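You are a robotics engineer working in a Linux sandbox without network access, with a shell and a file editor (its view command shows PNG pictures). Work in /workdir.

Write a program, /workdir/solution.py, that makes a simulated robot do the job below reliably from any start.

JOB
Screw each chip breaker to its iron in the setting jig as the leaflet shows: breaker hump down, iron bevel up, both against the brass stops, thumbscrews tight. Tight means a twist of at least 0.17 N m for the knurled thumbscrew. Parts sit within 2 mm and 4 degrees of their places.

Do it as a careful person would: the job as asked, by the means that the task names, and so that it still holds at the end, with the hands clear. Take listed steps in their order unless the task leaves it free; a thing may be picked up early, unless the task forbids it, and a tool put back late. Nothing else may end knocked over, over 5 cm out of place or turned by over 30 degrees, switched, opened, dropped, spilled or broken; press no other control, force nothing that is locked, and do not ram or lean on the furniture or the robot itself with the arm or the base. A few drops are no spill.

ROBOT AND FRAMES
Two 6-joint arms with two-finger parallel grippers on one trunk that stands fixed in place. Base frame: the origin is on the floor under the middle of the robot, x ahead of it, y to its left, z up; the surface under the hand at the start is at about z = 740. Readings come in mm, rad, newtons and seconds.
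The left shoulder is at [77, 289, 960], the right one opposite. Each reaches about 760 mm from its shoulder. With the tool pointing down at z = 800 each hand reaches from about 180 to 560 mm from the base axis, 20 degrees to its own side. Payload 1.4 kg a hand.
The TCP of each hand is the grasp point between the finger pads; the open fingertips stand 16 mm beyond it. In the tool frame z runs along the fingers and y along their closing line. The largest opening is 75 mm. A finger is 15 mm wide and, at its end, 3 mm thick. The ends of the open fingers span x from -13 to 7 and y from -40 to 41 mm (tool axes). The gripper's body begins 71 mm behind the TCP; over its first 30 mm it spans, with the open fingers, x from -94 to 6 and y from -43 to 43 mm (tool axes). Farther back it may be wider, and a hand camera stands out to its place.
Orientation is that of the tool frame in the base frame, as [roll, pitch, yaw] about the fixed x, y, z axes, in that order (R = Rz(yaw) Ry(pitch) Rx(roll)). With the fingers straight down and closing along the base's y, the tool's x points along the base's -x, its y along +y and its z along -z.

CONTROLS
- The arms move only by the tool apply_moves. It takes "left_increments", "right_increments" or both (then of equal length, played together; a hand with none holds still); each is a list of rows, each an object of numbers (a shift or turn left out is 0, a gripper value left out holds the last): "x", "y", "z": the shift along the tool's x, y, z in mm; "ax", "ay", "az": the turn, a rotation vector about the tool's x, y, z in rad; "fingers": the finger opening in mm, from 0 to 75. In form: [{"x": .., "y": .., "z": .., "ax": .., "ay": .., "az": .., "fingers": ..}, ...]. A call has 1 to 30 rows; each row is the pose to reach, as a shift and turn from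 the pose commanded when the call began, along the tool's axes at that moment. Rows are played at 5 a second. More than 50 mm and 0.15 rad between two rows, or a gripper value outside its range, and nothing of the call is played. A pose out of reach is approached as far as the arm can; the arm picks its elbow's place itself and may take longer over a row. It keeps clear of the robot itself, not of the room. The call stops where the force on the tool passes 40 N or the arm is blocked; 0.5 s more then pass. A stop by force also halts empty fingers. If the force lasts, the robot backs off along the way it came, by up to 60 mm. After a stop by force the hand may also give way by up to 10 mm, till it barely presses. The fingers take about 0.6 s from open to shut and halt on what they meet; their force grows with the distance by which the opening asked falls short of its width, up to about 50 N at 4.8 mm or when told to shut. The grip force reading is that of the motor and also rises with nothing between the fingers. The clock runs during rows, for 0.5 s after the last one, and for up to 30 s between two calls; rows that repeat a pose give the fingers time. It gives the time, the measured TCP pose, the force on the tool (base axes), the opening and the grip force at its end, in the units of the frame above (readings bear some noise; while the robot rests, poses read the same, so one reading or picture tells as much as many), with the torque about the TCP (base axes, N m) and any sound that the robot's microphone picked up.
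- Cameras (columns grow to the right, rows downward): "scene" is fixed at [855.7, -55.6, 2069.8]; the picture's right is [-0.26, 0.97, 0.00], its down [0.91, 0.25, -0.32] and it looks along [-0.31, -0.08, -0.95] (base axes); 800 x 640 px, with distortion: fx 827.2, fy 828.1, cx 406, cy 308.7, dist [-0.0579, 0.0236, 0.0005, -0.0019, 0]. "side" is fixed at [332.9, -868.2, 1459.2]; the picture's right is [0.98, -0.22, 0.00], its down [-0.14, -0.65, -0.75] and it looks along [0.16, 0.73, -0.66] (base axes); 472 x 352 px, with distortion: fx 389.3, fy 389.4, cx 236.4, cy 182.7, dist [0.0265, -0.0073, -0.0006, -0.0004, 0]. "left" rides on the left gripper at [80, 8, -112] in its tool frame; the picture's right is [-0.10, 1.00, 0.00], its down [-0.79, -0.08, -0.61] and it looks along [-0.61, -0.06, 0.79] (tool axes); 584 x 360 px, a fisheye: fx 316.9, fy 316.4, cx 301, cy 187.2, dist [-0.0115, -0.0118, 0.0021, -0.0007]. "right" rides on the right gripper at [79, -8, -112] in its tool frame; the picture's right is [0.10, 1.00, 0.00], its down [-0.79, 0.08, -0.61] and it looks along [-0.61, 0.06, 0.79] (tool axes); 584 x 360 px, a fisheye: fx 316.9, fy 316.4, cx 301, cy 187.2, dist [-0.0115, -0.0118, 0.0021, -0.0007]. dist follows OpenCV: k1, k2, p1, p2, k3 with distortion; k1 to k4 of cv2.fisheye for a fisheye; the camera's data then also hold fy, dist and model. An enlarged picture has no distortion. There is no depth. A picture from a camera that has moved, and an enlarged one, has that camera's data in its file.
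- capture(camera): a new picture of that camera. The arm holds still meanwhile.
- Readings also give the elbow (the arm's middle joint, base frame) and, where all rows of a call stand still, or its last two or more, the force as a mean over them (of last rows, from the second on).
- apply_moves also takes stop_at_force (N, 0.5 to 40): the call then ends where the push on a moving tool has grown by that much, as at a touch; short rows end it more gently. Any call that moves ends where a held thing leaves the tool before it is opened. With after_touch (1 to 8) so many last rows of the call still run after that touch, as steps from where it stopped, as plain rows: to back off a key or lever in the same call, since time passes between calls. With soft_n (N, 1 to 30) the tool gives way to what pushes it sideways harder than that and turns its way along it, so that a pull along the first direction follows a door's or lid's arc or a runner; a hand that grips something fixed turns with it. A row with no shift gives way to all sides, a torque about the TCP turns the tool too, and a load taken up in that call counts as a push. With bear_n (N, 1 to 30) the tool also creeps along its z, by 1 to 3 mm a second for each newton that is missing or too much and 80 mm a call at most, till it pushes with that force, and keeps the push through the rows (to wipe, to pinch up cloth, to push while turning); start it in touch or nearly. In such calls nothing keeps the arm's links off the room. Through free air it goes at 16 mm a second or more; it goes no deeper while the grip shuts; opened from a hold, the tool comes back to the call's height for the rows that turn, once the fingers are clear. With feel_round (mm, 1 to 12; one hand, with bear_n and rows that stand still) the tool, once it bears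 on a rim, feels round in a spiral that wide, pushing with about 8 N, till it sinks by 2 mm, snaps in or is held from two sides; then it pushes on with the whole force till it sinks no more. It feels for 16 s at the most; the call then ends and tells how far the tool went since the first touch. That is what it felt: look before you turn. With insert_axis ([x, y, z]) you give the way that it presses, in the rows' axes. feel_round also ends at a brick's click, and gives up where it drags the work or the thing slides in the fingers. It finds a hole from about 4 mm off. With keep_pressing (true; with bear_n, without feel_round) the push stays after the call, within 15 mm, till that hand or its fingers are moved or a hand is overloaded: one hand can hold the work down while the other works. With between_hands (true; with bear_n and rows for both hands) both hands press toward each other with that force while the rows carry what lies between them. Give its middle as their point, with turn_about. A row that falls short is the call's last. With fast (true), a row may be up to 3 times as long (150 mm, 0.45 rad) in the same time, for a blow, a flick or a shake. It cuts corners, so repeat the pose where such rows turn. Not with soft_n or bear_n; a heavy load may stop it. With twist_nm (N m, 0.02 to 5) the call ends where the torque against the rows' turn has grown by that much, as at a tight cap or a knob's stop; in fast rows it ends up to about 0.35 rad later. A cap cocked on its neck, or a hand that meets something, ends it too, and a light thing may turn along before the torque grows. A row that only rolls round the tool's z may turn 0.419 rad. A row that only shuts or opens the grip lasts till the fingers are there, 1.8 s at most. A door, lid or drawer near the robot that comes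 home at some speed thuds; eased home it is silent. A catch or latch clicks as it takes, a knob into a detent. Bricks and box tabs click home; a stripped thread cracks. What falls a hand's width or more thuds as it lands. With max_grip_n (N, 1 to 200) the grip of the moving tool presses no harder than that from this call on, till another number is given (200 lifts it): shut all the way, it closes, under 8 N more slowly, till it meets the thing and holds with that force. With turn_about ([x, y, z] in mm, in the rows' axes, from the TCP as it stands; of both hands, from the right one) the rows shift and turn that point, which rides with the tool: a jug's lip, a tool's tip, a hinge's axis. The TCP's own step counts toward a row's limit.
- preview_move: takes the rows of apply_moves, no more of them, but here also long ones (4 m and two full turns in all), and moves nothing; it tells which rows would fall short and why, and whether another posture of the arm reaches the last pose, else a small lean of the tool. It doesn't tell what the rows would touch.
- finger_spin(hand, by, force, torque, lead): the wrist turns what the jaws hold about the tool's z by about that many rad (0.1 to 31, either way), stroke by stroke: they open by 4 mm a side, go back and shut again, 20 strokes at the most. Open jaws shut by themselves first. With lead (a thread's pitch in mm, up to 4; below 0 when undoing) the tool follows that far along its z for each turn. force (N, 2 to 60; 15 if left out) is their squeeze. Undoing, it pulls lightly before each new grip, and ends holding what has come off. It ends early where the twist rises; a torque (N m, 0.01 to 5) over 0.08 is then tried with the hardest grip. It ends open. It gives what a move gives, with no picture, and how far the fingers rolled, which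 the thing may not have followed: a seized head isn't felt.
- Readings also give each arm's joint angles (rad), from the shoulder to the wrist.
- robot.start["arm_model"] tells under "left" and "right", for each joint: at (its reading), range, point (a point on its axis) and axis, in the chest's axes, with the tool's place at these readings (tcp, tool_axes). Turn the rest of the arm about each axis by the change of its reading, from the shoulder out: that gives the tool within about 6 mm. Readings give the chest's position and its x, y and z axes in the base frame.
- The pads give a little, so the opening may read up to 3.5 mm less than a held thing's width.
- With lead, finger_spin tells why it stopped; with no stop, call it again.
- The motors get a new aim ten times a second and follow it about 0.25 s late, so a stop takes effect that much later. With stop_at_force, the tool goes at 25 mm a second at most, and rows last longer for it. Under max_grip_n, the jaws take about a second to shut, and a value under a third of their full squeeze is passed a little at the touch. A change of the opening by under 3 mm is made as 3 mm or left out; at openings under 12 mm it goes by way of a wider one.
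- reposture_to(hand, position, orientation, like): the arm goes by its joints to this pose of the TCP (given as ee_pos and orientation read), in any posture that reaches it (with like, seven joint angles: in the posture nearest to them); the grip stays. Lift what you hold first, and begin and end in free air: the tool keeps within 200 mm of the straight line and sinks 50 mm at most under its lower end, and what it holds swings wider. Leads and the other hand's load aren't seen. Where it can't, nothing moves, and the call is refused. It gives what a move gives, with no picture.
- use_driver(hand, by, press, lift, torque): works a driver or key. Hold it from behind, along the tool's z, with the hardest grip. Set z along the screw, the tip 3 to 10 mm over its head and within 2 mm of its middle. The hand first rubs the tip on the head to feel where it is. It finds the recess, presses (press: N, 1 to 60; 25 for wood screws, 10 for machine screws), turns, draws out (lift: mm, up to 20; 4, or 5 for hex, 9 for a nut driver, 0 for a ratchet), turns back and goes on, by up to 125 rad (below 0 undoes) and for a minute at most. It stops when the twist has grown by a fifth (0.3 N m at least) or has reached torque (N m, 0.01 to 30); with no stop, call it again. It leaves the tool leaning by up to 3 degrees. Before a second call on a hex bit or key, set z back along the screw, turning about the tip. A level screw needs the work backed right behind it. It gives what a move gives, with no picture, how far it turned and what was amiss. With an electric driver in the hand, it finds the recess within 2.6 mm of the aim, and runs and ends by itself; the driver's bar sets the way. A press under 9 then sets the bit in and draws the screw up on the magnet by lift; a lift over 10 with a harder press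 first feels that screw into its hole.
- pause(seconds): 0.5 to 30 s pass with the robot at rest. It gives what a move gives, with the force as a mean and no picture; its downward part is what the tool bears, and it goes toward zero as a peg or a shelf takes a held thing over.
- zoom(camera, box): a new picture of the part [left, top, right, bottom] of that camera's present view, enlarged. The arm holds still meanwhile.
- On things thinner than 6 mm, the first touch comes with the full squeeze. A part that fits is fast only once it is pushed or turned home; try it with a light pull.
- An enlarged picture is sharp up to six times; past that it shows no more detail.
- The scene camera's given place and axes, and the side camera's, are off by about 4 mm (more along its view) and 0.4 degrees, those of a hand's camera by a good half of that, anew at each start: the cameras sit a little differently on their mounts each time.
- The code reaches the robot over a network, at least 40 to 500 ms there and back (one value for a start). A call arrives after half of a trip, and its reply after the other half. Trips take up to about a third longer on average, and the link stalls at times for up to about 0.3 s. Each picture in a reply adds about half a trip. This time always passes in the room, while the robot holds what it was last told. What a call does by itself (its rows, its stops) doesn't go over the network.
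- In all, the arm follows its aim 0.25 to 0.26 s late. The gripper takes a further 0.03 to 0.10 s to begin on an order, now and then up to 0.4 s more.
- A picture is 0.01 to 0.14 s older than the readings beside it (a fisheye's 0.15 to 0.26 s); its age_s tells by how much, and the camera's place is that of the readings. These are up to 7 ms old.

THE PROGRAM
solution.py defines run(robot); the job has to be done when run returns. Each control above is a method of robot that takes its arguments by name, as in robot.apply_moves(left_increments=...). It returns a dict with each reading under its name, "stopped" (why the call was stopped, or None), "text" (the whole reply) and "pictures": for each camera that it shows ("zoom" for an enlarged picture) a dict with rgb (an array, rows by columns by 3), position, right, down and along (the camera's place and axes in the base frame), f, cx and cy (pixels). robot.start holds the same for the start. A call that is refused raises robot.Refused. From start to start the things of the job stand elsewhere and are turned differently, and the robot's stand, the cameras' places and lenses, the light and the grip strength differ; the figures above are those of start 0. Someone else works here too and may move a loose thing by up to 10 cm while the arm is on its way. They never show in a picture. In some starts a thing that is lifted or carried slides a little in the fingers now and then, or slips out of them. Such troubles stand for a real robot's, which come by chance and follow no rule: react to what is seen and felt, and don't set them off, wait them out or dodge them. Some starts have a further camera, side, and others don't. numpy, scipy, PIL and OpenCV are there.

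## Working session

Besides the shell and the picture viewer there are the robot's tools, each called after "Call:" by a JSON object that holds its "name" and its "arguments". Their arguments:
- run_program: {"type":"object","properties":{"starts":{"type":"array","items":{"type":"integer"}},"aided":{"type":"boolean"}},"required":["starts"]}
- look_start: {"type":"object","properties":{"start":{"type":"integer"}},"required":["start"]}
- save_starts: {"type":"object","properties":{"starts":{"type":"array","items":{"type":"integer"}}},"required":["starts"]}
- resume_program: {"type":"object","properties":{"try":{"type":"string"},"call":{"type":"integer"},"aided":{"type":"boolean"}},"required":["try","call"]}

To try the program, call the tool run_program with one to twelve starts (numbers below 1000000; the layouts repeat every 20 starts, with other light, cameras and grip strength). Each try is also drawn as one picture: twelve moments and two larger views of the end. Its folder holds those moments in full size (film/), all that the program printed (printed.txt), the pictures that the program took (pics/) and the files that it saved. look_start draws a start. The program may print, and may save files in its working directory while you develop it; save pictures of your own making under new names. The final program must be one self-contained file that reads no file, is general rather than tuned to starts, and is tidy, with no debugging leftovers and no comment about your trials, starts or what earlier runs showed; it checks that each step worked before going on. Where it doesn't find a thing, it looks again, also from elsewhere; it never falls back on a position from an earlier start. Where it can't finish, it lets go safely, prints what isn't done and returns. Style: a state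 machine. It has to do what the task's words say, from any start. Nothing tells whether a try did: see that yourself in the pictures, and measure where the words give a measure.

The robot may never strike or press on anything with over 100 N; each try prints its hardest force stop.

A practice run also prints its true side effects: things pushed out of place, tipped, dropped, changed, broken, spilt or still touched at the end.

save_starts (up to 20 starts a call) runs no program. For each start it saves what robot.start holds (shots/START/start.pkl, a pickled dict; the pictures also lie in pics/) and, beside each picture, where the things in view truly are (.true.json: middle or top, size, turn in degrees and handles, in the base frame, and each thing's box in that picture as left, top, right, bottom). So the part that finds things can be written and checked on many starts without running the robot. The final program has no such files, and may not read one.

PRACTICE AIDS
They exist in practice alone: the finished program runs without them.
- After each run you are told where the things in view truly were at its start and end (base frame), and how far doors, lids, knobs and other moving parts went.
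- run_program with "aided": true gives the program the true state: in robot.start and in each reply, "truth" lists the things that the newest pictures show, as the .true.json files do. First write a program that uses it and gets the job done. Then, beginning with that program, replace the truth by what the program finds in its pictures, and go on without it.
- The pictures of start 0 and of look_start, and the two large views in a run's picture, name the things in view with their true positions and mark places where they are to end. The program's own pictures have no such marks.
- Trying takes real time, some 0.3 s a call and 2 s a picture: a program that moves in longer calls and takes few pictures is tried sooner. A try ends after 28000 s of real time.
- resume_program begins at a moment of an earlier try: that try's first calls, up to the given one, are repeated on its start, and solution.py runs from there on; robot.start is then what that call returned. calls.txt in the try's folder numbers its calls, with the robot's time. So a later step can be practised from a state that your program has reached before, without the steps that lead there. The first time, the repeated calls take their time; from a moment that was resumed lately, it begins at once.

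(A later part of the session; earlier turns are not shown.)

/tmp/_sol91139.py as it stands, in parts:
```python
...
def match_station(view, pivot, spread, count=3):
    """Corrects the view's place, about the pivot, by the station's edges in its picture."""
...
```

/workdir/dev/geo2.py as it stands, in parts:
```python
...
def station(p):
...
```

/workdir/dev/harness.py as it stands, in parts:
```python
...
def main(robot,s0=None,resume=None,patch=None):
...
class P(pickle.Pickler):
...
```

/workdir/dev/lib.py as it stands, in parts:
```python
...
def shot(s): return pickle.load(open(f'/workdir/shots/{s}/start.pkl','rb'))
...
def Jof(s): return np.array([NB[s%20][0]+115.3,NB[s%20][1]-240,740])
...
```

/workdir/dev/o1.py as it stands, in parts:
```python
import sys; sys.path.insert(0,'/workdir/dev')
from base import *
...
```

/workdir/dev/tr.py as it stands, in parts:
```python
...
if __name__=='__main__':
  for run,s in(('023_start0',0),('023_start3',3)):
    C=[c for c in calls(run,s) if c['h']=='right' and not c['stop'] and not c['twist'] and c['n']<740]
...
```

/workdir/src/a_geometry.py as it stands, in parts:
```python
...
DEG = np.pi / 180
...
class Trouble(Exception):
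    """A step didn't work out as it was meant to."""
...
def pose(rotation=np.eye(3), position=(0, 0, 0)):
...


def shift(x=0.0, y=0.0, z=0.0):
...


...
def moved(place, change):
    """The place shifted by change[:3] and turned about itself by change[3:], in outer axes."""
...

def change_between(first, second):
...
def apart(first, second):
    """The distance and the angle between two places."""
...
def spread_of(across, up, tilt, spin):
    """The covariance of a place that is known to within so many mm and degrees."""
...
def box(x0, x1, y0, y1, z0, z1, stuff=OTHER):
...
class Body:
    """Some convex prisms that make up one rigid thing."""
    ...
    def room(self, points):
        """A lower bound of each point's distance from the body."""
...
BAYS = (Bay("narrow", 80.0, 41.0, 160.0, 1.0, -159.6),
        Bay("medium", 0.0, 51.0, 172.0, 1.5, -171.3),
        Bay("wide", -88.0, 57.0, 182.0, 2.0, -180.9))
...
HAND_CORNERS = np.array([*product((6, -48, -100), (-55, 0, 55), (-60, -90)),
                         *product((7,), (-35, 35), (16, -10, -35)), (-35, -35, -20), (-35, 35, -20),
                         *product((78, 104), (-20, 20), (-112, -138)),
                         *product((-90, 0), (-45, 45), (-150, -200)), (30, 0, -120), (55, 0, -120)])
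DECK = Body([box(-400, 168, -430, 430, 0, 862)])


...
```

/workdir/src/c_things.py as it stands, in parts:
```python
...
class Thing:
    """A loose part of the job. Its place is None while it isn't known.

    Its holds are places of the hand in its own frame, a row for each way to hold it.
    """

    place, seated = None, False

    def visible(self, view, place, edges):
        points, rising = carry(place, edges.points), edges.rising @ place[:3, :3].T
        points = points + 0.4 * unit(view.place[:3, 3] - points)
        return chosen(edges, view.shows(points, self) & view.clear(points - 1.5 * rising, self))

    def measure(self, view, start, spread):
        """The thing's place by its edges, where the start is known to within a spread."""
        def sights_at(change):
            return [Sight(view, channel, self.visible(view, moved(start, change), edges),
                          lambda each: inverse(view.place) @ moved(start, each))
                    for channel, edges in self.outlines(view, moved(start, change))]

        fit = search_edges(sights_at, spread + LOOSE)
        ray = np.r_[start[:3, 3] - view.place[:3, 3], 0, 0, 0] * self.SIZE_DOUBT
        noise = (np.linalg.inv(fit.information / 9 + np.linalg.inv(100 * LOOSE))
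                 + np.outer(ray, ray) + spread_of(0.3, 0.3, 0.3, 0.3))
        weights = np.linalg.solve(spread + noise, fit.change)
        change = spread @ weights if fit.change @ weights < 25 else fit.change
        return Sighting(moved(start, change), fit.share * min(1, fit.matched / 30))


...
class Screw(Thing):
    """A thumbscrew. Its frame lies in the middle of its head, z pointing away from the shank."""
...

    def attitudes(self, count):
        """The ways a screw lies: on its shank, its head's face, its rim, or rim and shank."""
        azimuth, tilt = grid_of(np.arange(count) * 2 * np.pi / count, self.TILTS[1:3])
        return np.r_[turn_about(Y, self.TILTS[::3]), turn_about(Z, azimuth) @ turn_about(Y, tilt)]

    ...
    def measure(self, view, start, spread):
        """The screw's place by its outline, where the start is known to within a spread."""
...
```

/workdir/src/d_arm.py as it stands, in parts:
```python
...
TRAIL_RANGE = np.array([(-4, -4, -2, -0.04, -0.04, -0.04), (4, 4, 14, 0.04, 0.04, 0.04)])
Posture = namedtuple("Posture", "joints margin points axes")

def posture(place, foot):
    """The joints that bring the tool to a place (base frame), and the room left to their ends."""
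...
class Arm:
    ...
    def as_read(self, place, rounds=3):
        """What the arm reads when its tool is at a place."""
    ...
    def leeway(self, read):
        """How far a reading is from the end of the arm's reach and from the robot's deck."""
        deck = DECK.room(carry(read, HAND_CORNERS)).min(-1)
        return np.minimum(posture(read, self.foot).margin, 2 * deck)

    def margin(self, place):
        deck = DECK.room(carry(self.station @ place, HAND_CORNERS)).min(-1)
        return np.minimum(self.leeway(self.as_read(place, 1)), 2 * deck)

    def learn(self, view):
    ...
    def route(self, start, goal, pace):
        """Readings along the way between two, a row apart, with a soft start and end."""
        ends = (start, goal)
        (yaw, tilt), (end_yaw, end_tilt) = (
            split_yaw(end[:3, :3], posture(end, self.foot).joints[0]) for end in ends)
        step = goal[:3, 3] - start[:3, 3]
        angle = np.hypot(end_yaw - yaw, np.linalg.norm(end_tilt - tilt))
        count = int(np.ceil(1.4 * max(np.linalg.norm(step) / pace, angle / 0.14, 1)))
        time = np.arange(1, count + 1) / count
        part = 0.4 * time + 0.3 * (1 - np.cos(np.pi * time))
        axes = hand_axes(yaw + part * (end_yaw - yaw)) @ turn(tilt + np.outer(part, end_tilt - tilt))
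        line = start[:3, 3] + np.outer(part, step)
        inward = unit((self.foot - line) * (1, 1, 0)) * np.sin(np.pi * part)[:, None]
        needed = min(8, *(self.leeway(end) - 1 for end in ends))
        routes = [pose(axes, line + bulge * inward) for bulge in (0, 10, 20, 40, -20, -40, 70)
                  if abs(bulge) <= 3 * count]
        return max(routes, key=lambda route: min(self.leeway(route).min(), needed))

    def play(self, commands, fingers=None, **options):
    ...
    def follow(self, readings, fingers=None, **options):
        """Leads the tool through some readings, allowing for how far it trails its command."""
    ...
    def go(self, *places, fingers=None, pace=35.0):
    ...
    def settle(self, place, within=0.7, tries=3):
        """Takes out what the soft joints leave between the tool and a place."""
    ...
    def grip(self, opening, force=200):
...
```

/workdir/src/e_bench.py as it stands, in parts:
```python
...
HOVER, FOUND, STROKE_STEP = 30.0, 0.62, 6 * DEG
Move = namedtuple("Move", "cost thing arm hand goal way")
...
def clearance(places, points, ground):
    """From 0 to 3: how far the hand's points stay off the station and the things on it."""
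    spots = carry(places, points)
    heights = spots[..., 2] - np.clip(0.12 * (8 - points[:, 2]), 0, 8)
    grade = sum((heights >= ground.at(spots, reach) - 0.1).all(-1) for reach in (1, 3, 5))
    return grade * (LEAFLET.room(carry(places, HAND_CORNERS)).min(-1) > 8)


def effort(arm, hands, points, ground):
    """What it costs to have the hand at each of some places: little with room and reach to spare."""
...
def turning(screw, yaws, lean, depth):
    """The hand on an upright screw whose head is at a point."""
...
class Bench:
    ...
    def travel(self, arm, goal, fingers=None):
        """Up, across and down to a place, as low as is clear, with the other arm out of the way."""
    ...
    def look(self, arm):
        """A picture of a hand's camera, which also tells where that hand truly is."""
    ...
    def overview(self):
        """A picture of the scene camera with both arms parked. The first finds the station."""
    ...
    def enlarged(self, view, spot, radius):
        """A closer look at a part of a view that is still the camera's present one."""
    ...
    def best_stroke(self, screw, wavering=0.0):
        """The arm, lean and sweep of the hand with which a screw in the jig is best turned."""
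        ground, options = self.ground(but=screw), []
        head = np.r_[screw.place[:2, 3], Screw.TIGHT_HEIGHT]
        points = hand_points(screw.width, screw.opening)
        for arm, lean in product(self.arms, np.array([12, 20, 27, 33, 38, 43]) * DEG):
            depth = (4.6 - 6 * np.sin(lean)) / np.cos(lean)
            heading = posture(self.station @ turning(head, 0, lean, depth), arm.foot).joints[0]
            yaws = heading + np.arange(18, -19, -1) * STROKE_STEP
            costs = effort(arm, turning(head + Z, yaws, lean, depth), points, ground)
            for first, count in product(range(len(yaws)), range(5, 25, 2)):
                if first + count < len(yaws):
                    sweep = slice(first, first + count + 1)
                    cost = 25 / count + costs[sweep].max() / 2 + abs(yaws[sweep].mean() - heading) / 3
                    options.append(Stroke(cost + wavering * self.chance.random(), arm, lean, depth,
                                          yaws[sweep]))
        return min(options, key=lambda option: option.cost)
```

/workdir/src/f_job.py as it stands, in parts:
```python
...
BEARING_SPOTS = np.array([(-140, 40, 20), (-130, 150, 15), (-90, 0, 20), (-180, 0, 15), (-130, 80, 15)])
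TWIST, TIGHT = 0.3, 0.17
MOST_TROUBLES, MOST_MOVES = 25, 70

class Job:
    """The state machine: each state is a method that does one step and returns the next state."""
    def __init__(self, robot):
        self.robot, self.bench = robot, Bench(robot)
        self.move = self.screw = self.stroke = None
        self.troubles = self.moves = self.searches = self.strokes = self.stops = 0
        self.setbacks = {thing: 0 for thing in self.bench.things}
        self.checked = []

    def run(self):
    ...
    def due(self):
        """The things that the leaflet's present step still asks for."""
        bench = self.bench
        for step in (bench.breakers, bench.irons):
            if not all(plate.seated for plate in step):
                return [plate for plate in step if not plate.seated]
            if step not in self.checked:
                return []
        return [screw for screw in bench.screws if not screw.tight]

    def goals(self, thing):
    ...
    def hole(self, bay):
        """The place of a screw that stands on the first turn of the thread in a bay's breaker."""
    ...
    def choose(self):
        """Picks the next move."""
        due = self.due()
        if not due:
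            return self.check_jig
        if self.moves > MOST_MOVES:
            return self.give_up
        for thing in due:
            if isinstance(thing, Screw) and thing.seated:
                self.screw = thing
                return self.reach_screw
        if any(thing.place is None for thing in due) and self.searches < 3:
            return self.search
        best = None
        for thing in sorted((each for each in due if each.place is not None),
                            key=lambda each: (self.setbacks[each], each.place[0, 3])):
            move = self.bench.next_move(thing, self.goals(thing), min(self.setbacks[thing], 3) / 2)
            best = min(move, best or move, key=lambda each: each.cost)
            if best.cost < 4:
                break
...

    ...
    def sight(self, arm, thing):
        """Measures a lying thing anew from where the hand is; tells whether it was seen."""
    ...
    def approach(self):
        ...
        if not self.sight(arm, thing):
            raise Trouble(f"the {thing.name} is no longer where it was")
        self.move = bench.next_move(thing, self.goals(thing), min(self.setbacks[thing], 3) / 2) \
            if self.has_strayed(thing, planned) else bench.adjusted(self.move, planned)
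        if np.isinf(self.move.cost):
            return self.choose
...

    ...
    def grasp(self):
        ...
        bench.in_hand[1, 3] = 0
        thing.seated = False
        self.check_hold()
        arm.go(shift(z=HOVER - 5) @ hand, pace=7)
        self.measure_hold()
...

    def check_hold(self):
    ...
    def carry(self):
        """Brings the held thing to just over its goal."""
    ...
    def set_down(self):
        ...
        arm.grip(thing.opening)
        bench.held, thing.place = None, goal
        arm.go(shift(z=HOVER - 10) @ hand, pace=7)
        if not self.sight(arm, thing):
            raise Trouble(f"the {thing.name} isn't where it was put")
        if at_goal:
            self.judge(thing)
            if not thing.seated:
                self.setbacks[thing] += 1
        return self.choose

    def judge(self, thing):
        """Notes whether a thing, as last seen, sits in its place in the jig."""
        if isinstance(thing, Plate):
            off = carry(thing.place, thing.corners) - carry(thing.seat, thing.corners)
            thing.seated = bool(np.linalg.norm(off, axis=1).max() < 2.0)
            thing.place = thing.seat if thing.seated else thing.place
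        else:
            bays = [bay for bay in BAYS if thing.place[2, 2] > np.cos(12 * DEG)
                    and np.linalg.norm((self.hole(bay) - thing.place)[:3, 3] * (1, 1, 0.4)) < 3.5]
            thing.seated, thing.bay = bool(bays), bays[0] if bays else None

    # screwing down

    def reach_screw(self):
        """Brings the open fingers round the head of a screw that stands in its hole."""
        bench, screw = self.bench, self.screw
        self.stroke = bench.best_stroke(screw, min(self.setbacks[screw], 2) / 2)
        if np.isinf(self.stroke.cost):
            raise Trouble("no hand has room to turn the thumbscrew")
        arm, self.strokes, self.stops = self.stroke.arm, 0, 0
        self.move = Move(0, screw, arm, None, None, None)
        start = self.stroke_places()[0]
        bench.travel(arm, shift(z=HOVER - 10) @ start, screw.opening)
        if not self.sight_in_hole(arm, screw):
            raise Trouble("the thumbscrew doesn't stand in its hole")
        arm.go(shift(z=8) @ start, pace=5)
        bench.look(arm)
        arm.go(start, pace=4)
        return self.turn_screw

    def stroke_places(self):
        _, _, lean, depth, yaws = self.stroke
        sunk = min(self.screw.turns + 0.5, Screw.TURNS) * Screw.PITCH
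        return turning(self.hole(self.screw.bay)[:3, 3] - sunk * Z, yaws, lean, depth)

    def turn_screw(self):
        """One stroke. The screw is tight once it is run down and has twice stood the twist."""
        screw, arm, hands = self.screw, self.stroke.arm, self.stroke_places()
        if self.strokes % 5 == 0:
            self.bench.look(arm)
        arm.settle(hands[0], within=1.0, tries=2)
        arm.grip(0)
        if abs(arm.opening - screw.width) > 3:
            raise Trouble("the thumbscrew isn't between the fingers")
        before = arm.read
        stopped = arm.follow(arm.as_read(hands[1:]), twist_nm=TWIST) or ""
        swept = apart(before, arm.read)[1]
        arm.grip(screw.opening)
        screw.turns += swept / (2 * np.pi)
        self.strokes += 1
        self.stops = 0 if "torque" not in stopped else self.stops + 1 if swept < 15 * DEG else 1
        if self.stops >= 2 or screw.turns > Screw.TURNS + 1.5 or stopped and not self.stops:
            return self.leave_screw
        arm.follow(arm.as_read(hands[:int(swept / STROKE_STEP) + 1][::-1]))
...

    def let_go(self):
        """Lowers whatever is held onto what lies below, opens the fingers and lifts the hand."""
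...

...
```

```bash
cd /workdir; cp -r src old/src_ctx4; python3 - <<'E'
import re
def sub(f,a,b):
    s=open('src/'+f).read(); assert s.count(a)==1,(f,a,s.count(a)); open('src/'+f,'w').write(s.replace(a,b))
sub('a_geometry.py','''                         *product((7,), (-35, 35), (16, -10, -35)), (-35, -35, -20), (-35, 35, -20),
''','')
sub('a_geometry.py','''DECK = Body([box(-400, 168, -430, 430, 0, 862)])
''','''LINE_OF_SIGHT = np.outer((0.4, 0.55, 0.7, 0.85), (79, 0, -112))
OPEN_HAND = np.array([*HAND_CORNERS, *LINE_OF_SIGHT, *product((7,), (-35, 35), (16, -10, -35)),
                      (-35, -35, -20), (-35, 35, -20)])
DECK = Body([box(-400, 161, -430, 430, 0, 860)])


def deck_room(places):
    """How far the hand and its camera's line of sight stay off the robot's own deck (base frame)."""
    return DECK.room(carry(places, OPEN_HAND)).min(-1) - 6
''')
sub('d_arm.py','''        deck = DECK.room(carry(read, HAND_CORNERS)).min(-1)
        return np.minimum(posture(read, self.foot).margin, 2 * deck)
''','''        return np.minimum(posture(read, self.foot).margin, 2 * deck_room(read))
''')
sub('d_arm.py','''        deck = DECK.room(carry(self.station @ place, HAND_CORNERS)).min(-1)
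        return np.minimum(self.leeway(self.as_read(place, 1)), 2 * deck)
''','''        return np.minimum(self.leeway(self.as_read(place, 1)), 2 * deck_room(self.station @ place))
''')
sub('d_arm.py','''        return max(routes, key=lambda route: min(self.leeway(route).min(), needed))
''','''        route = max(routes, key=lambda route: min(self.leeway(route).min(), needed))
        return self.eased(np.r_[[start], route], max(GENTLE_BEND, pace / 250))

    def rows_needed(self, path, bend):
        """For each step of a path: the rows that keep shoulder, elbow and wrist to a bend a row."""
        joints = posture(path, self.foot).joints[:, 1:4]
        return np.maximum(abs(np.diff(joints, axis=0)).max(1) / bend, 1)

    def eased(self, path, bend):
        """A path, less its start, slowed where the joints would be too quick to keep to it."""
        rows = np.r_[0, np.cumsum(self.rows_needed(path, bend))]
        times = np.interp(np.linspace(0, rows[-1], round(rows[-1]) + 1)[1:], rows, range(len(path)))
        steps = np.minimum(np.int32(times), len(path) - 2)
        return np.array([moved(path[step], (time - step) * change_between(*path[step:step + 2]))
                         for step, time in zip(steps, times)])
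''')
sub('d_arm.py','''Posture = namedtuple(''','''GENTLE_BEND = 0.022
Posture = namedtuple(''')
sub('e_bench.py','''LEAFLET.room(carry(places, HAND_CORNERS))''','''LEAFLET.room(carry(places, OPEN_HAND))''')
sub('e_bench.py','''            costs = effort(arm, turning(head + Z, yaws, lean, depth), points, ground)
            for first, count in product(range(len(yaws)), range(5, 25, 2)):
                if first + count < len(yaws):
                    sweep = slice(first, first + count + 1)
                    cost = 25 / count + costs[sweep].max() / 2 + abs(yaws[sweep].mean() - heading) / 3
''','''            hands = turning(head + Z, yaws, lean, depth)
            costs = effort(arm, hands, points, ground)
            rows = arm.rows_needed(arm.as_read(hands), GENTLE_BEND)
            for first, count in product(range(len(yaws)), range(5, 21, 2)):
                if first + count < len(yaws):
                    sweep = slice(first, first + count + 1)
                    cost = ((20 + rows[first:first + count].sum()) / count + costs[sweep].max() / 2
                            + abs(yaws[sweep].mean() - heading) / 3)
''')
# job
sub('f_job.py','TWIST, TIGHT = 0.3, 0.17\n','TWIST = 0.3\n')
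sub('f_job.py','''        self.checked = []
''','''        self.checked, self.spoilt = [], []
''')
sub('f_job.py','''            if not all(plate.seated for plate in step):
                return [plate for plate in step if not plate.seated]
            if step not in self.checked:
                return []
        return [screw for screw in bench.screws if not screw.tight]
''','''            left = [plate for plate in step if not plate.seated and plate.bay not in self.spoilt]
            if left or step not in self.checked:
                return left
        return [screw for screw in bench.screws if not screw.tight and screw.bay not in self.spoilt]
''')
sub('f_job.py','''        for thing in due:
            if isinstance(thing, Screw) and thing.seated:
                self.screw = thing
                return self.reach_screw
''','''        for screw in (each for each in due if isinstance(each, Screw)):
            self.judge(screw)
            if screw.bay:
                self.screw = screw
                return self.reach_screw if screw.seated else self.check_jig
''')
sub('f_job.py','''            raise Trouble(f"the {thing.name} is no longer where it was")
''','''            raise Trouble(f"the {thing.name} is no longer where it was")
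        if self.judge(thing):
            return self.choose
''')
sub('f_job.py','''        thing.seated = False
        self.check_hold()
''','''        thing.idle = False
        self.check_hold()
''')
sub('f_job.py','''        bench.held, thing.place = None, goal
        arm.go(shift(z=HOVER - 10) @ hand, pace=7)
        if not self.sight(arm, thing):
            raise Trouble(f"the {thing.name} isn't where it was put")
        if at_goal:
            self.judge(thing)
            if not thing.seated:
                self.setbacks[thing] += 1
        return self.choose

    def judge(self, thing):
        """Notes whether a thing, as last seen, sits in its place in the jig."""
        if isinstance(thing, Plate):
            off = carry(thing.place, thing.corners) - carry(thing.seat, thing.corners)
            thing.seated = bool(np.linalg.norm(off, axis=1).max() < 2.0)
            thing.place = thing.seat if thing.seated else thing.place
        else:
            bays = [bay for bay in BAYS if thing.place[2, 2] > np.cos(12 * DEG)
                    and np.linalg.norm((self.hole(bay) - thing.place)[:3, 3] * (1, 1, 0.4)) < 3.5]
            thing.seated, thing.bay = bool(bays), bays[0] if bays else None
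''','''        bench.held, thing.place = None, goal
        self.judge(thing)
        arm.go(shift(z=HOVER - 10) @ hand, pace=7)
        self.sight(arm, thing)
        if not self.judge(thing) and at_goal:
            self.setbacks[thing] += 1
        return self.choose

    def judge(self, thing):
        """Notes and tells whether a thing, as last seen, sits in its place in the jig."""
        thing.seated = False
        if thing.place is None or thing.idle:
            return False
        if isinstance(thing, Plate):
            off = carry(thing.place, thing.corners) - carry(thing.seat, thing.corners)
            if np.linalg.norm(off, axis=1).max() < 2.0:
                thing.seated, thing.place = True, thing.seat
        elif thing.place[2, 2] > np.cos(12 * DEG):
            for bay in BAYS:
                if np.linalg.norm((self.hole(bay) - thing.place)[:3, 3] * (1, 1, 0.4)) < 3.5:
                    thing.seated, thing.bay = True, bay
        return thing.seated
''')
s=open('src/f_job.py').read()
a=s.index('    def reach_screw(self):'); b=s.index('    def let_go(self):')
s=s[:a]+'''    def reach_screw(self):
        """Brings the open fingers round the head of a screw that stands in its hole."""
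        bench, screw = self.bench, self.screw
        self.stroke = bench.best_stroke(screw, min(self.setbacks[screw], 2) / 2)
        if np.isinf(self.stroke.cost):
            self.spoilt.append(screw.bay)
            raise Trouble("no hand has room to turn the thumbscrew")
        arm, self.strokes, self.stops = self.stroke.arm, 0, 0
        self.move = Move(0, screw, arm, None, None, None)
        start, *_, end = self.stroke_places()
        bench.travel(arm, shift(z=HOVER - 10) @ end, screw.opening)
        if not self.sight_in_hole(arm, screw):
            raise Trouble("the thumbscrew doesn't stand in its hole")
        self.sweep(shift(z=HOVER - 10) @ self.stroke_places()[::-1], bend=2 * GENTLE_BEND)
        arm.go(shift(z=8) @ start, pace=5)
        bench.look(arm)
        arm.go(start, pace=4)
        return self.turn_screw

    def stroke_places(self):
        _, _, lean, depth, yaws = self.stroke
        sunk = min(self.screw.turns + 0.5, Screw.TURNS) * Screw.PITCH
        return turning(self.hole(self.screw.bay)[:3, 3] - sunk * Z, yaws, lean, depth)

    def sweep(self, hands, bend=GENTLE_BEND, **options):
        """Leads the hand round the screw; tells why it was stopped, if so."""
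        arm = self.stroke.arm
        return arm.follow(arm.eased(np.r_[[arm.read], arm.as_read(hands)], bend), **options) or ""

    def turn_screw(self):
        """One stroke, bearing down a little. The screw is tight once it has twice stood the twist."""
        screw, arm, hands = self.screw, self.stroke.arm, self.stroke_places()
        if self.strokes % 4 == 3:
            self.bench.look(arm)
        arm.settle(hands[0], within=1.2, tries=2)
        arm.grip(0)
        if abs(arm.opening - screw.width) > 3:
            raise Trouble("the thumbscrew isn't between the fingers")
        before = arm.read
        stopped = self.sweep(np.r_[shift(z=-4) @ np.r_[hands[:1], hands], hands[-1:]], twist_nm=TWIST)
        swept = apart(before, arm.read)[1]
        arm.grip(screw.opening)
        screw.turns += swept / (2 * np.pi)
        self.strokes += 1
        self.stops = 0 if "torque" not in stopped else self.stops + 1 if swept < 15 * DEG else 1
        if self.stops >= 2 or screw.turns > Screw.TURNS + 1.5 or stopped and not self.stops:
            return self.leave_screw
        back = hands[:round(swept / STROKE_STEP) + 1][::-1]
        self.sweep(np.r_[shift(z=2) @ back, hands[:1]], bend=1.5 * GENTLE_BEND)
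        return self.turn_screw

    def leave_screw(self):
        screw, arm = self.screw, self.stroke.arm
        arm.go(shift(z=HOVER - 10) @ arm.place, pace=7)
        if not self.sight_in_hole(arm, screw):
            raise Trouble("the thumbscrew is gone from its hole")
        if screw.turns > Screw.TURNS + 1.5:
            screw.idle = True
            raise Trouble("the thumbscrew turns without taking hold")
        if self.stops < 2 or screw.turns < Screw.TURNS - 0.5 and self.setbacks[screw] < 3:
            raise Trouble("the thumbscrew stops too soon")
        screw.tight = True
        return self.choose

    def sight_in_hole(self, arm, screw):
        """Tells whether a screw stands in its hole; if not, sees where else it has got to."""
        start = shift(z=-min(screw.turns, Screw.TURNS) * Screw.PITCH) @ self.hole(screw.bay)
        view = self.bench.enlarged(self.bench.look(arm), start[:3, 3], 30)
        screw.place, rating = screw.measure(view, start, spread_of(1.5, 1, 3, 1))
        if rating < FOUND + 0.1:
            self.sight(arm, screw)
        return self.judge(screw)

    # checking and ending

    def check_jig(self):
        """With the arms away, sees from above that all plates laid so far sit in their places.

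        Plates that have left their bay with a screw in them are left alone.
        """
        bench = self.bench
        step = bench.irons if bench.breakers in self.checked else bench.breakers
        view = bench.enlarged(bench.overview(), np.array([-100.0, -5, 28]), 135)
        match_station(view, pose(position=STATION_MIDDLE), spread_of(1, 1, 0.05, 0.2), 0)
        for plate in (each for each in step if each.bay not in self.spoilt):
            place, rating = plate.measure(view, plate.seat, spread_of(2, 0.3, 0.3, 1.5))
            plate.place = place if rating > FOUND - 0.15 else None
            if not self.judge(plate) and any(screw.bay is plate.bay for screw in bench.screws):
                self.spoilt.append(plate.bay)
        for screw in bench.screws:
            if not screw.seated and screw.bay not in self.spoilt:
                screw.bay = None
        if step in self.checked:
            return self.choose if self.due() else None
        if all(plate.seated for plate in step):
            self.checked.append(step)
        return self.choose

'''+s[b:]
s=s.replace("        thing.idle = False\n","        thing.picked_up()\n")
open('src/f_job.py','w').write(s)
sub('c_things.py','''    place, seated = None, False

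''','''    place, seated, idle = None, False, False

    def picked_up(self):
        self.seated = self.idle = False

''')
sub('c_things.py','''    def attitudes(self, count):
''','''    def picked_up(self):
        super().picked_up()
        self.bay, self.turns = None, 0.0

    def attitudes(self, count):
''')
E
cat > solution.py <<'E'
import sys; sys.path.insert(0,'/workdir/dev')
from harness import *
def patch(job,R):
    job.spoilt=[]
def run(robot): main(robot,0,('023_start0',730),patch)
E
cd dev; cat > t17.py <<'E'
from harness import *
class Rb: pass
for s in (0,4,17,7,3):
    r=Rb(); r.start=shot(s); job=Job(r); B=job.bench; B.station=pose(position=Jof(s))
    for a in B.arms: a.station=B.station
    for p in B.breakers+B.irons: p.place=p.seat
    for bay in BAYS:
        sc=B.screws[0]; sc.place=job.hole(bay); t=time.time(); k=B.best_stroke(sc)
        h=turning(sc.place[:3,3],k.yaws,k.lean,k.depth); P=posture(k.arm.station@h,k.arm.foot)
        print(s,bay.name,k.arm.name,'c%.1f lean%.0f yaws %.0f..%.0f head %.0f rows %.0f margin %.0f'%(k.cost,k.lean/DEG,k.yaws[0]/DEG,k.yaws[-1]/DEG,P.joints[0,0]/DEG,k.arm.rows_needed(k.arm.station@h,GENTLE_BEND).sum(),P.margin.min()),'%.1fs'%(time.time()-t))
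E
python3 t17.py
```

```text
0 narrow right c3.4 lean27 yaws 65..-13 head 24 rows 20 margin 39 0.1s
0 medium right c2.4 lean12 yaws 79..-35 head 20 rows 19 margin 16 0.1s
0 wide right c2.1 lean12 yaws 69..-45 head 10 rows 19 margin 38 0.1s
4 narrow right c3.9 lean33 yaws 53..-13 head 17 rows 18 margin 40 0.1s
4 medium right c3.2 lean27 yaws 50..-28 head 10 rows 20 margin 34 0.1s
4 wide right c3.0 lean20 yaws 46..-44 head 2 rows 20 margin 20 0.1s
17 narrow left c4.2 lean38 yaws 8..-58 head -29 rows 21 margin 39 0.1s
17 medium right c4.1 lean38 yaws 60..-6 head 22 rows 21 margin 30 0.1s
17 wide right c3.6 lean27 yaws 50..-16 head 16 rows 16 margin 24 0.1s
7 narrow left c3.0 lean20 yaws 13..-77 head -23 rows 20 margin 27 0.1s
7 medium left c3.4 lean27 yaws 4..-62 head -32 rows 16 margin 30 0.1s
7 wide right c3.0 lean20 yaws 68..-22 head 24 rows 20 margin 19 0.1s
3 narrow left c3.1 lean12 yaws 19..-95 head -41 rows 19 margin 81 0.1s
3 medium right c2.1 lean12 yaws 92..-22 head 34 rows 19 margin 129 0.1s
3 wide right c2.1 lean12 yaws 81..-33 head 22 rows 19 margin 143 0.1s
```

Call:
{"name": "resume_program", "arguments": {"try": "023_start0", "call": 730, "aided": true}}

```text
start 0: the program ran to its end; ended at 2359 s after 319 calls; force stops 0; side effects: none; picture: runs/030_start0/film.png
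truly, at the start (base frame, mm): narrow chip breaker middle [510.0, 110.0, 756.0], turned -90.0 degrees; narrow plane iron middle [600.0, -400.0, 757.0], turned -90.0 degrees; medium chip breaker middle [600.0, 110.0, 756.0], turned -90.0 degrees; medium plane iron middle [423.0, -404.0, 757.0], turned -93.0 degrees; wide chip breaker middle [420.0, 110.0, 756.0], turned -90.0 degrees; wide plane iron middle [510.0, -400.0, 757.0], turned -90.0 degrees; knurled thumbscrew middle [319.0, -194.0, 749.0], turned 173.0 degrees; knurled thumbscrew middle [384.0, -123.0, 749.0], turned -34.0 degrees; knurled thumbscrew middle [399.0, -283.0, 749.0], turned -156.0 degrees; plane knob middle [510.0, 320.0, 774.0], turned -90.0 degrees; plane frog middle [395.0, 382.0, 752.0], turned -90.0 degrees; knurled handle bolt middle [610.0, 315.0, 812.0], turned -90.0 degrees; plane handle middle [510.0, 406.0, 805.0], turned -90.0 degrees
truly, at the end (base frame, mm): narrow chip breaker middle [565.0, -50.0, 764.0], turned -180.0 degrees; narrow plane iron middle [546.0, -50.0, 768.0], turned -179.0 degrees; medium chip breaker middle [565.0, -130.0, 764.0], turned -180.0 degrees; medium plane iron middle [541.0, -130.0, 768.0], turned -180.0 degrees; wide chip breaker middle [566.0, -218.0, 764.0], turned -179.0 degrees; wide plane iron middle [536.0, -218.0, 768.0], turned -180.0 degrees; knurled thumbscrew middle [550.0, -130.0, 771.0], turned 75.0 degrees; knurled thumbscrew middle [550.0, -218.0, 771.0], turned -123.0 degrees; knurled thumbscrew middle [549.0, -50.0, 771.0], turned -150.0 degrees; plane frog middle [395.0, 382.0, 752.0], turned -90.0 degrees; steel knob ring middle [385.0, 510.0, 744.0], turned -90.0 degrees; plane handle middle [510.0, 406.0, 805.0], turned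 -90.0 degrees; plane knob middle [510.0, 320.0, 774.0], turned -90.0 degrees; grey plane body middle [510.0, 640.0, 776.0], turned -90.0 degrees; knurled handle bolt middle [610.0, 315.0, 812.0], turned -90.0 degrees
troubles 3 moves 38 seated 6 tight 3 t 2357
```

```bash
cd /workdir; dev/lg 030 0 9999 CHOOSE
```

```text
[730 0] REACH_SCREW
[733 1516]   learn r ok 399 0.64 [-1.8 -0.6  0.2] [-0.  -0.1  0. ] (-80 82 72 yaw-25 lean20 cant0)
[734 1516]   measure screw (-75.5 80.8 38.7 y0.1 t0.8@-45) r0.88 d [-0.1  0.8  0.7] [0.6 0.6 0.1] true(-75 80 34 y102 t0 top43)
[738 1527]   learn r ok 156 0.65 [-2.2 -0.3  0. ] [ 0.3 -0.1  0.2] (-79 75 56 yaw89 lean20 cant0)
[741 1533]   grip 20.9
[743 1541]   stroke 0.00 (-79 83 51 yaw-25 lean19 cant0) T [ 0.06 -0.03  0.  ] F [-9. -6.  0.] true(-76 80 35 y348 t0 top44)
[747 1553]   grip 21.2
[749 1562]   stroke 0.32 (-79 83 50 yaw-25 lean19 cant0) T [-0.02  0.09  0.05] F [ 0. -0. -1.] true(-76 80 35 y235 t1 top44)
[754 1575]   grip 21.5
[756 1584]   stroke 0.63 (-79 82 50 yaw-25 lean20 cant0) T [0.02 0.1  0.08] F [-6. -5.  0.] true(-76 80 34 y121 t1 top43)
[760 1593]   learn r ok 137 0.62 [-0.5 -0.5 -0.4] [ 0.1 -0.   0.1] (-78 75 48 yaw89 lean20 cant0)
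[762 1597]   grip 21.5
[764 1609]   stroke 0.95 (-79 82 50 yaw-25 lean20 cant0) T [ 0.05 -0.1   0.07] F [-9. -5. -1.] true(-76 80 33 y7 t0 top42)
[767 1619]   grip 21.2
[769 1629]   stroke 1.26 (-79 81 50 yaw-25 lean19 cant-0) T [-0.01  0.11  0.05] F [ 1.  0. -0.] true(-76 80 34 y255 t1 top43)
[774 1642]   grip 20.9
[776 1652]   stroke 1.58 (-78 82 50 yaw-25 lean20 cant0) T [ 0.   -0.07  0.03] F [-6. -4.  0.] true(-76 80 33 y141 t1 top42)
[780 1663]   grip 21.2
[782 1672]   stroke 1.89 (-78 81 48 yaw-25 lean20 cant0) T [ 0.05 -0.04  0.01] F [-6. -4.  0.] true(-76 80 33 y27 t0 top41)
[786 1681]   learn r ok 139 0.62 [-0.3  0.   0.6] [ 0.  -0.1 -0. ] (-74 78 51 yaw89 lean20 cant-0)
[789 1686]   grip 21.5
[791 1697]   stroke 2.21 (-78 82 48 yaw-25 lean20 cant0) T [-0.01 -0.09  0.03] F [-4. -3. -1.] true(-75 80 32 y273 t0 top41)
[795 1708]   grip 21.5
[797 1717]   stroke 2.52 (-79 82 49 yaw-25 lean20 cant-0) T [0.02 0.   0.  ] F [ 5.  3. -0.] true(-76 80 33 y159 t0 top42)
[801 1728]   grip 21.2
[803 1739]   stroke 2.84 (-78 81 47 yaw-21 lean20 cant-0) T [-0.02 -0.2   0.65] F [-6. -5.  0.] true(-75 80 31 y60 t0 top40)
[808 1752]   grip 21.5
[809 1753] STOPPED stopped in row 3 (right hand): the torque grew by the amount asked; the commanded pose is 
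[809 1753]   stroke 3.15 (-75 77 47 yaw89 lean20 cant-0) T [ 0.01 -0.04 -0.02] F [-8. -4. -0.] true(-75 80 32 y60 t0 top40)
[813 1758]   learn r ok 136 0.63 [ 0.2 -0.6 -0.7] [-0.   0.  -0.1] (-76 76 46 yaw89 lean20 cant0)
[816 1763]   grip 21.5
[818 1772] STOPPED stopped in row 3 (right hand): the torque grew by the amount asked; the commanded pose is 
[818 1772]   stroke 3.15 (-78 81 46 yaw-19 lean20 cant-0) T [ 0.11 -0.13 -0.01] F [6. 4. 2.] true(-75 80 31 y58 t0 top40)
[823 1784]   grip 21.5
[825 1793] STOPPED stopped in row 3 (right hand): the torque grew by the amount asked; the commanded pose is 
[825 1793]   stroke 3.44 (-79 82 47 yaw-21 lean19 cant-0) T [ 0.   -0.07  0.05] F [6. 4. 2.] true(-75 80 31 y56 t0 top40)
[829 1804]   grip 21.5
[831 1813]   stroke 3.75 (-80 82 49 yaw-23 lean19 cant-0) T [ 0.01 -0.22  0.48] F [-9. -5. -1.] true(-76 80 34 y53 t0 top43)
[835 1825]   grip 21.5
[837 1834]   stroke 4.06 (-78 82 47 yaw-23 lean20 cant0) T [ 0.02 -0.1   0.31] F [6. 4. 1.] true(-75 80 31 y51 t0 top40)
[841 1844]   learn r ok 141 0.63 [-0.4  0.9  0.4] [ 0.1 -0.   0.1] (-75 77 49 yaw88 lean20 cant-0)
[844 1849]   grip 21.2
[846 1858]   stroke 4.37 (-79 82 47 yaw-23 lean20 cant-0) T [ 0.07 -0.12  0.2 ] F [-7. -4. -0.] true(-75 80 31 y50 t0 top40)
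[847 1860] LEAVE_SCREW
[850 1864]   learn r ok 394 0.64 [-1.6 -1.  -0.1] [-0.  -0.1  0. ] (-81 81 67 yaw-25 lean20 cant0)
[851 1864]   measure screw (-75.5 80.5 35.1 y-0.3 t0.9@3) r0.87 d [-0.1  0.5  0.1] [-0.   0.9 -0.3] true(-75 80 31 y50 t0 top40)
[851 1864] TROUBLE leave_screw the thumbscrew turns without taking hold
[851 1864] PRINT leave_screw: the thumbscrew turns without taking hold
[851 1864] RECOVER
[853 1869] CHECK_JIG
[857 1877]   measure narrow I (-79.5 79.5 29.5 y-0.1 t0.1@-179) r0.87 d [-0.1 -0.5 -0. ] [ 0.  -0.1 -0.1] true(-79 80 28 y360 t0 top29)
[857 1877]   measure medium I (-84.8 -0.0 29.5 y0.3 t0.1@175) r0.92 d [ 0.1 -0.  -0. ] [-0.  -0.1  0.3] true(-84 0 28 y0 t0 top29)
[857 1877]   measure wide I (-89.1 -88.0 29.5 y0.5 t0.1@-171) r0.90 d [ 0.3  0.  -0. ] [ 0.  -0.1  0.5] true(-89 -88 28 y0 t0 top29)
[857 1877] APPROACH screw r c0.6 (-75 75 47 yaw-90 lean-22 cant-1) -> (-75.4 80.0 38.0 y0.0 t0.0@0) 
[860 1886]   learn r ok 54 0.93 [ 0.1 -1.5  0.1] [-0.1  0.  -0.2] (-72 71 77 yaw-90 lean-22 cant-1)
[861 1886]   sighting screw near (-75.2 80.1 38.6 y0.5 t0.5@49) r0.87 true(-75 80 31 y50 t0 top40)
[861 1886] APPROACH screw r c0.1 (-77 78 49 yaw50 lean22 cant0) -> (-75.4 80.0 38.0 y0.0 t0.0@0) 
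[864 1895]   learn r ok 277 0.61 [-0.   0.7  1. ] [ 0.2 -0.3  0.1] (-78 78 79 yaw50 lean22 cant-0)
[865 1895]   sighting screw near (-78.0 77.6 38.4 y1.5 t2.7@32) r0.85 true(-75 80 31 y50 t0 top40)
[865 1895] APPROACH screw r c0.4 (-77 73 48 yaw-88 lean-21 cant-2) -> (-75.4 80.0 38.0 y0.0 t0.0@0) 
[868 1905]   learn r ok 81 0.85 [-1.7  0.4 -0.1] [0.1 0.1 0.1] (-80 74 78 yaw-88 lean-21 cant-2)
[869 1905]   sighting screw near (-75.3 79.5 34.5 y176.5 t179.1@-119) r0.80 true(-75 80 31 y50 t0 top40)
[869 1905] TROUBLE choose no way is known to fetch the thumbscrew
[869 1905] PRINT choose: no way is known to fetch the thumbscrew
[869 1905] RECOVER
[871 1912] SEARCH
[875 1920]   sighting screw near (-74.8 80.4 39.0 y-8.2 t1.2@8) r0.81 true(-75 80 31 y50 t0 top40)
[875 1920] APPROACH screw r c0.4 (-74 75 51 yaw-88 lean-22 cant-1) -> (-75.4 80.0 38.0 y0.0 t0.0@0) 
[878 1929]   learn r ok 60 1.00 [ 0.7 -1.7  0.1] [-0.1 -0.1 -0.1] (-71 70 81 yaw-88 lean-22 cant-1)
[879 1929]   sighting screw near (-75.3 80.3 38.7 y-23.0 t0.7@-48) r0.87 true(-75 80 31 y50 t0 top40)
[879 1929] GRASP screw r c0.4 (-75 74 50 yaw-88 lean-23 cant-0) -> (-75.4 80.0 38.0 y0.0 t0.0@0) 
[882 1934]   learn r ok 68 0.91 [ 0.1 -0.2 -0.4] [ 0.   0.1 -0.1] (-76 74 62 yaw-88 lean-23 cant-1)
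[883 1934]   sighting screw near (-75.4 80.2 38.6 y0.0 t0.8@16) r0.86 true(-75 80 31 y50 t0 top40)
[890 1946]   grip 21.2
[893 1950]   learn r ok 65 0.89 [-0.9  0.9 -0.5] [0.1 0.1 0. ] (-77 74 71 yaw-88 lean-22 cant-1)
[894 1950]   measure screw (-75.7 79.4 59.5 y0.9 t1.3@33) r0.86 d [ 1.5 -1.  -1.4] [-0.3  0.1  0.7] true(-76 80 54 y50 t1 top63)
[894 1950] CARRY
[897 1955]   learn r ok 64 0.90 [-0.3  0.7 -0.1] [-0.   0.1  0.1] (-77 74 70 yaw-89 lean-22 cant-0)
[898 1955]   measure screw (-76.0 79.3 57.2 y-0.2 t0.4@52) r0.88 d [ 0.2 -0.1 -1.4] [-0.1 -0.2 -0.4] true(-76 80 53 y49 t0 top62)
[904 1963]   learn r ok 56 0.92 [0.1 0.1 0.5] [-0.1  0.   0. ] (-76 75 59 yaw-88 lean-23 cant-0)
[905 1963]   measure screw (-73.8 80.5 45.4 y0.5 t0.2@153) r0.88 d [ 0.2 -0.1 -0.8] [-0.1 -0.1  0.4] true(-74 81 42 y49 t1 top51)
[905 1963] SET_DOWN
[913 1977]   learn r ok 76 0.92 [-0.1  0.4  0. ] [ 0. -0.  0.] (-77 76 70 yaw-89 lean-23 cant-1)
[914 1977]   sighting screw near (-75.4 79.7 34.8 y-176.7 t179.4@35) r0.80 true(-76 80 31 y50 t0 top40)
[914 1977] CHECK_JIG
[918 1986]   measure narrow I (-79.6 79.6 29.5 y0.3 t0.0@-179) r0.86 d [-0.2 -0.4 -0. ] [ 0.  -0.   0.3] true(-79 80 28 y0 t0 top29)
[918 1986]   measure medium I (-84.8 -0.0 29.5 y0.3 t0.1@175) r0.91 d [ 0.1 -0.  -0. ] [-0.  -0.1  0.3] true(-84 0 28 y0 t0 top29)
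[918 1986]   measure wide I (-89.1 -88.0 29.5 y0.5 t0.1@-171) r0.89 d [ 0.3  0.  -0. ] [ 0.  -0.1  0.5] true(-89 -88 28 y0 t0 top29)
[918 1986] TROUBLE choose no way is known to fetch the thumbscrew
[918 1986] PRINT choose: no way is known to fetch the thumbscrew
[918 1986] RECOVER
[920 1992] SEARCH
[922 1992]   sighting screw near (-75.0 80.6 38.8 y-15.1 t1.0@15) r0.82 true(-76 80 31 y50 t0 top40)
[922 1992] REACH_SCREW
[926 2003]   learn r ok 409 0.65 [-0.8 -3.2 -0.1] [ 0.  -0.1 -0.1] (-79 79 71 yaw-25 lean20 cant-0)
[927 2003]   measure screw (-77.3 81.2 37.0 y0.5 t2.1@-10) r0.87 d [-1.9  1.2 -1. ] [0.4 2.1 0.4] true(-76 80 31 y50 t0 top40)
[931 2013]   learn r ok 159 0.65 [-1.6  0.4  0.5] [ 0.3 -0.2  0.3] (-78 77 58 yaw89 lean20 cant-0)
[933 2018]   grip 21.2
[935 2029]   stroke 0.00 (-86 83 49 yaw-23 lean18 cant-0) T [0.04 0.02 0.32] F [3. 3. 2.] true(-75 80 31 y48 t0 top40)
[939 2040]   grip 21.2
[941 2049]   stroke 0.31 (-81 83 49 yaw-23 lean19 cant-0) T [0.01 0.19 0.41] F [9. 6. 0.] true(-75 80 31 y46 t0 top40)
[945 2060]   grip 21.2
[947 2071]   stroke 0.62 (-80 82 49 yaw-23 lean20 cant-0) T [0.07 0.13 0.4 ] F [-6. -3. -0.] true(-75 80 32 y44 t0 top41)
[951 2081]   learn r ok 140 0.63 [-0.7 -0.7 -0.6] [ 0.1  0.1 -0. ] (-76 75 49 yaw88 lean20 cant0)
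[953 2085]   grip 20.9
[955 2094]   stroke 0.93 (-84 83 49 yaw-23 lean18 cant-0) T [ 0.05 -0.05  0.14] F [-6. -2.  1.] true(-75 80 31 y43 t0 top40)
[959 2105]   grip 20.9
[961 2114]   stroke 1.24 (-79 81 49 yaw-22 lean20 cant-0) T [0.04 0.03 0.51] F [4. 2. 1.] true(-75 80 31 y41 t0 top40)
[966 2127]   grip 21.2
[968 2136]   stroke 1.55 (-81 82 49 yaw-22 lean19 cant-1) T [0.05 0.   0.57] F [-7. -4.  1.] true(-75 80 31 y39 t0 top40)
[973 2149]   grip 21.2
[975 2158]   stroke 1.85 (-84 82 49 yaw-22 lean19 cant-1) T [0.01 0.02 0.48] F [-6. -2.  2.] true(-75 80 31 y38 t0 top40)
[979 2167]   learn r ok 140 0.63 [ 0.1 -0.   0.4] [-0.  -0.2 -0. ] (-72 76 49 yaw88 lean20 cant-1)
[982 2172]   grip 21.2
[984 2182]   stroke 2.16 (-82 82 48 yaw-21 lean19 cant-1) T [0.08 0.01 0.6 ] F [-4. -4. -1.] true(-75 80 31 y36 t0 top40)
[989 2194]   grip 21.2
[991 2203]   stroke 2.47 (-79 81 47 yaw-22 lean20 cant-0) T [ 0.05 -0.07  0.61] F [-6. -4. -0.] true(-75 80 31 y35 t0 top40)
[996 2216]   grip 21.5
[998 2225]   stroke 2.77 (-73 82 48 yaw-21 lean21 cant-0) T [ 0.04 -0.02  0.67] F [ 4. -1. -0.] true(-75 80 32 y33 t0 top40)
[1003 2238]   grip 21.2
[1005 2248]   stroke 3.08 (-78 81 49 yaw-21 lean21 cant-1) T [0.06 0.01 0.67] F [-1. -3.  0.] true(-75 80 31 y32 t0 top40)
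[1009 2257]   learn r ok 135 0.61 [-0.5  0.2  0. ] [-0.1  0.  -0. ] (-77 75 48 yaw88 lean20 cant0)
[1011 2261]   grip 21.5
[1013 2271]   stroke 3.38 (-79 82 47 yaw-21 lean20 cant-0) T [ 0.04 -0.03  0.64] F [6. 2. 1.] true(-75 80 31 y30 t0 top40)
[1018 2283]   grip 21.5
[1019 2287] STOPPED stopped in row 11 (right hand): the torque grew by the amount asked; the commanded pose is
[1019 2287]   stroke 3.69 (-78 77 48 yaw74 lean20 cant-0) T [0.04 0.08 0.05] F [-3. -2.  1.] true(-76 80 31 y31 t0 top40)
[1024 2296]   grip 21.5
[1026 2305] STOPPED stopped in row 3 (right hand): the torque grew by the amount asked; the commanded pose is 
[1026 2305]   stroke 3.73 (-78 81 48 yaw-18 lean19 cant-1) T [-0.06  0.23  0.01] F [5. 3. 1.] true(-75 80 31 y30 t0 top40)
[1030 2316]   grip 21.5
[1032 2325] STOPPED stopped in row 3 (right hand): the torque grew by the amount asked; the commanded pose is 
[1032 2325]   stroke 4.03 (-77 81 46 yaw-18 lean20 cant-0) T [ 0.04  0.01 -0.01] F [5. 2. 1.] true(-75 80 31 y29 t0 top40)
[1036 2334]   learn r ok 139 0.62 [-0.1 -0.2 -0.1] [0.  0.  0.1] (-74 77 49 yaw88 lean20 cant0)
[1039 2340]   grip 21.5
[1040 2342] STOPPED stopped in row 5 (right hand): the torque grew by the amount asked; the commanded pose is 
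[1040 2342]   stroke 4.32 (-76 76 47 yaw88 lean20 cant-0) T [ 0.02 -0.04 -0.01] F [-1. -0.  0.] true(-76 80 32 y30 t0 top40)
[1041 2344] LEAVE_SCREW
[1044 2347]   learn r ok 165 0.63 [ 0.8 -1.1 -0.4] [ 0.1  0.1 -0.1] (-75 75 65 yaw88 lean20 cant-0)
[1045 2347]   measure screw (-76.2 79.8 35.5 y-0.3 t0.7@-167) r0.84 d [-0.8 -0.2  0.5] [ 0.2 -0.7 -0.3] true(-76 80 31 y30 t0 top40)
[1045 2347] CHECK_JIG
[1049 2357]   measure narrow I (-79.6 79.6 29.5 y0.6 t0.0@-180) r0.85 d [-0.2 -0.4 -0. ] [-0.  -0.   0.6] true(-79 80 28 y1 t0 top29)
[1049 2357]   measure medium I (-84.8 -0.0 29.5 y0.3 t0.1@175) r0.93 d [ 0.1 -0.  -0. ] [-0.  -0.1  0.3] true(-84 0 28 y0 t0 top29)
[1049 2357]   measure wide I (-89.1 -88.0 29.5 y0.5 t0.1@-171) r0.89 d [ 0.3  0.  -0. ] [ 0.  -0.1  0.5] true(-89 -88 28 y0 t0 top29)
[1049 2357] PRINT All three chip breakers are screwed on.
[1049 2357] END troubles 3 moves 38 tight 3 real 627 cpu 15
```

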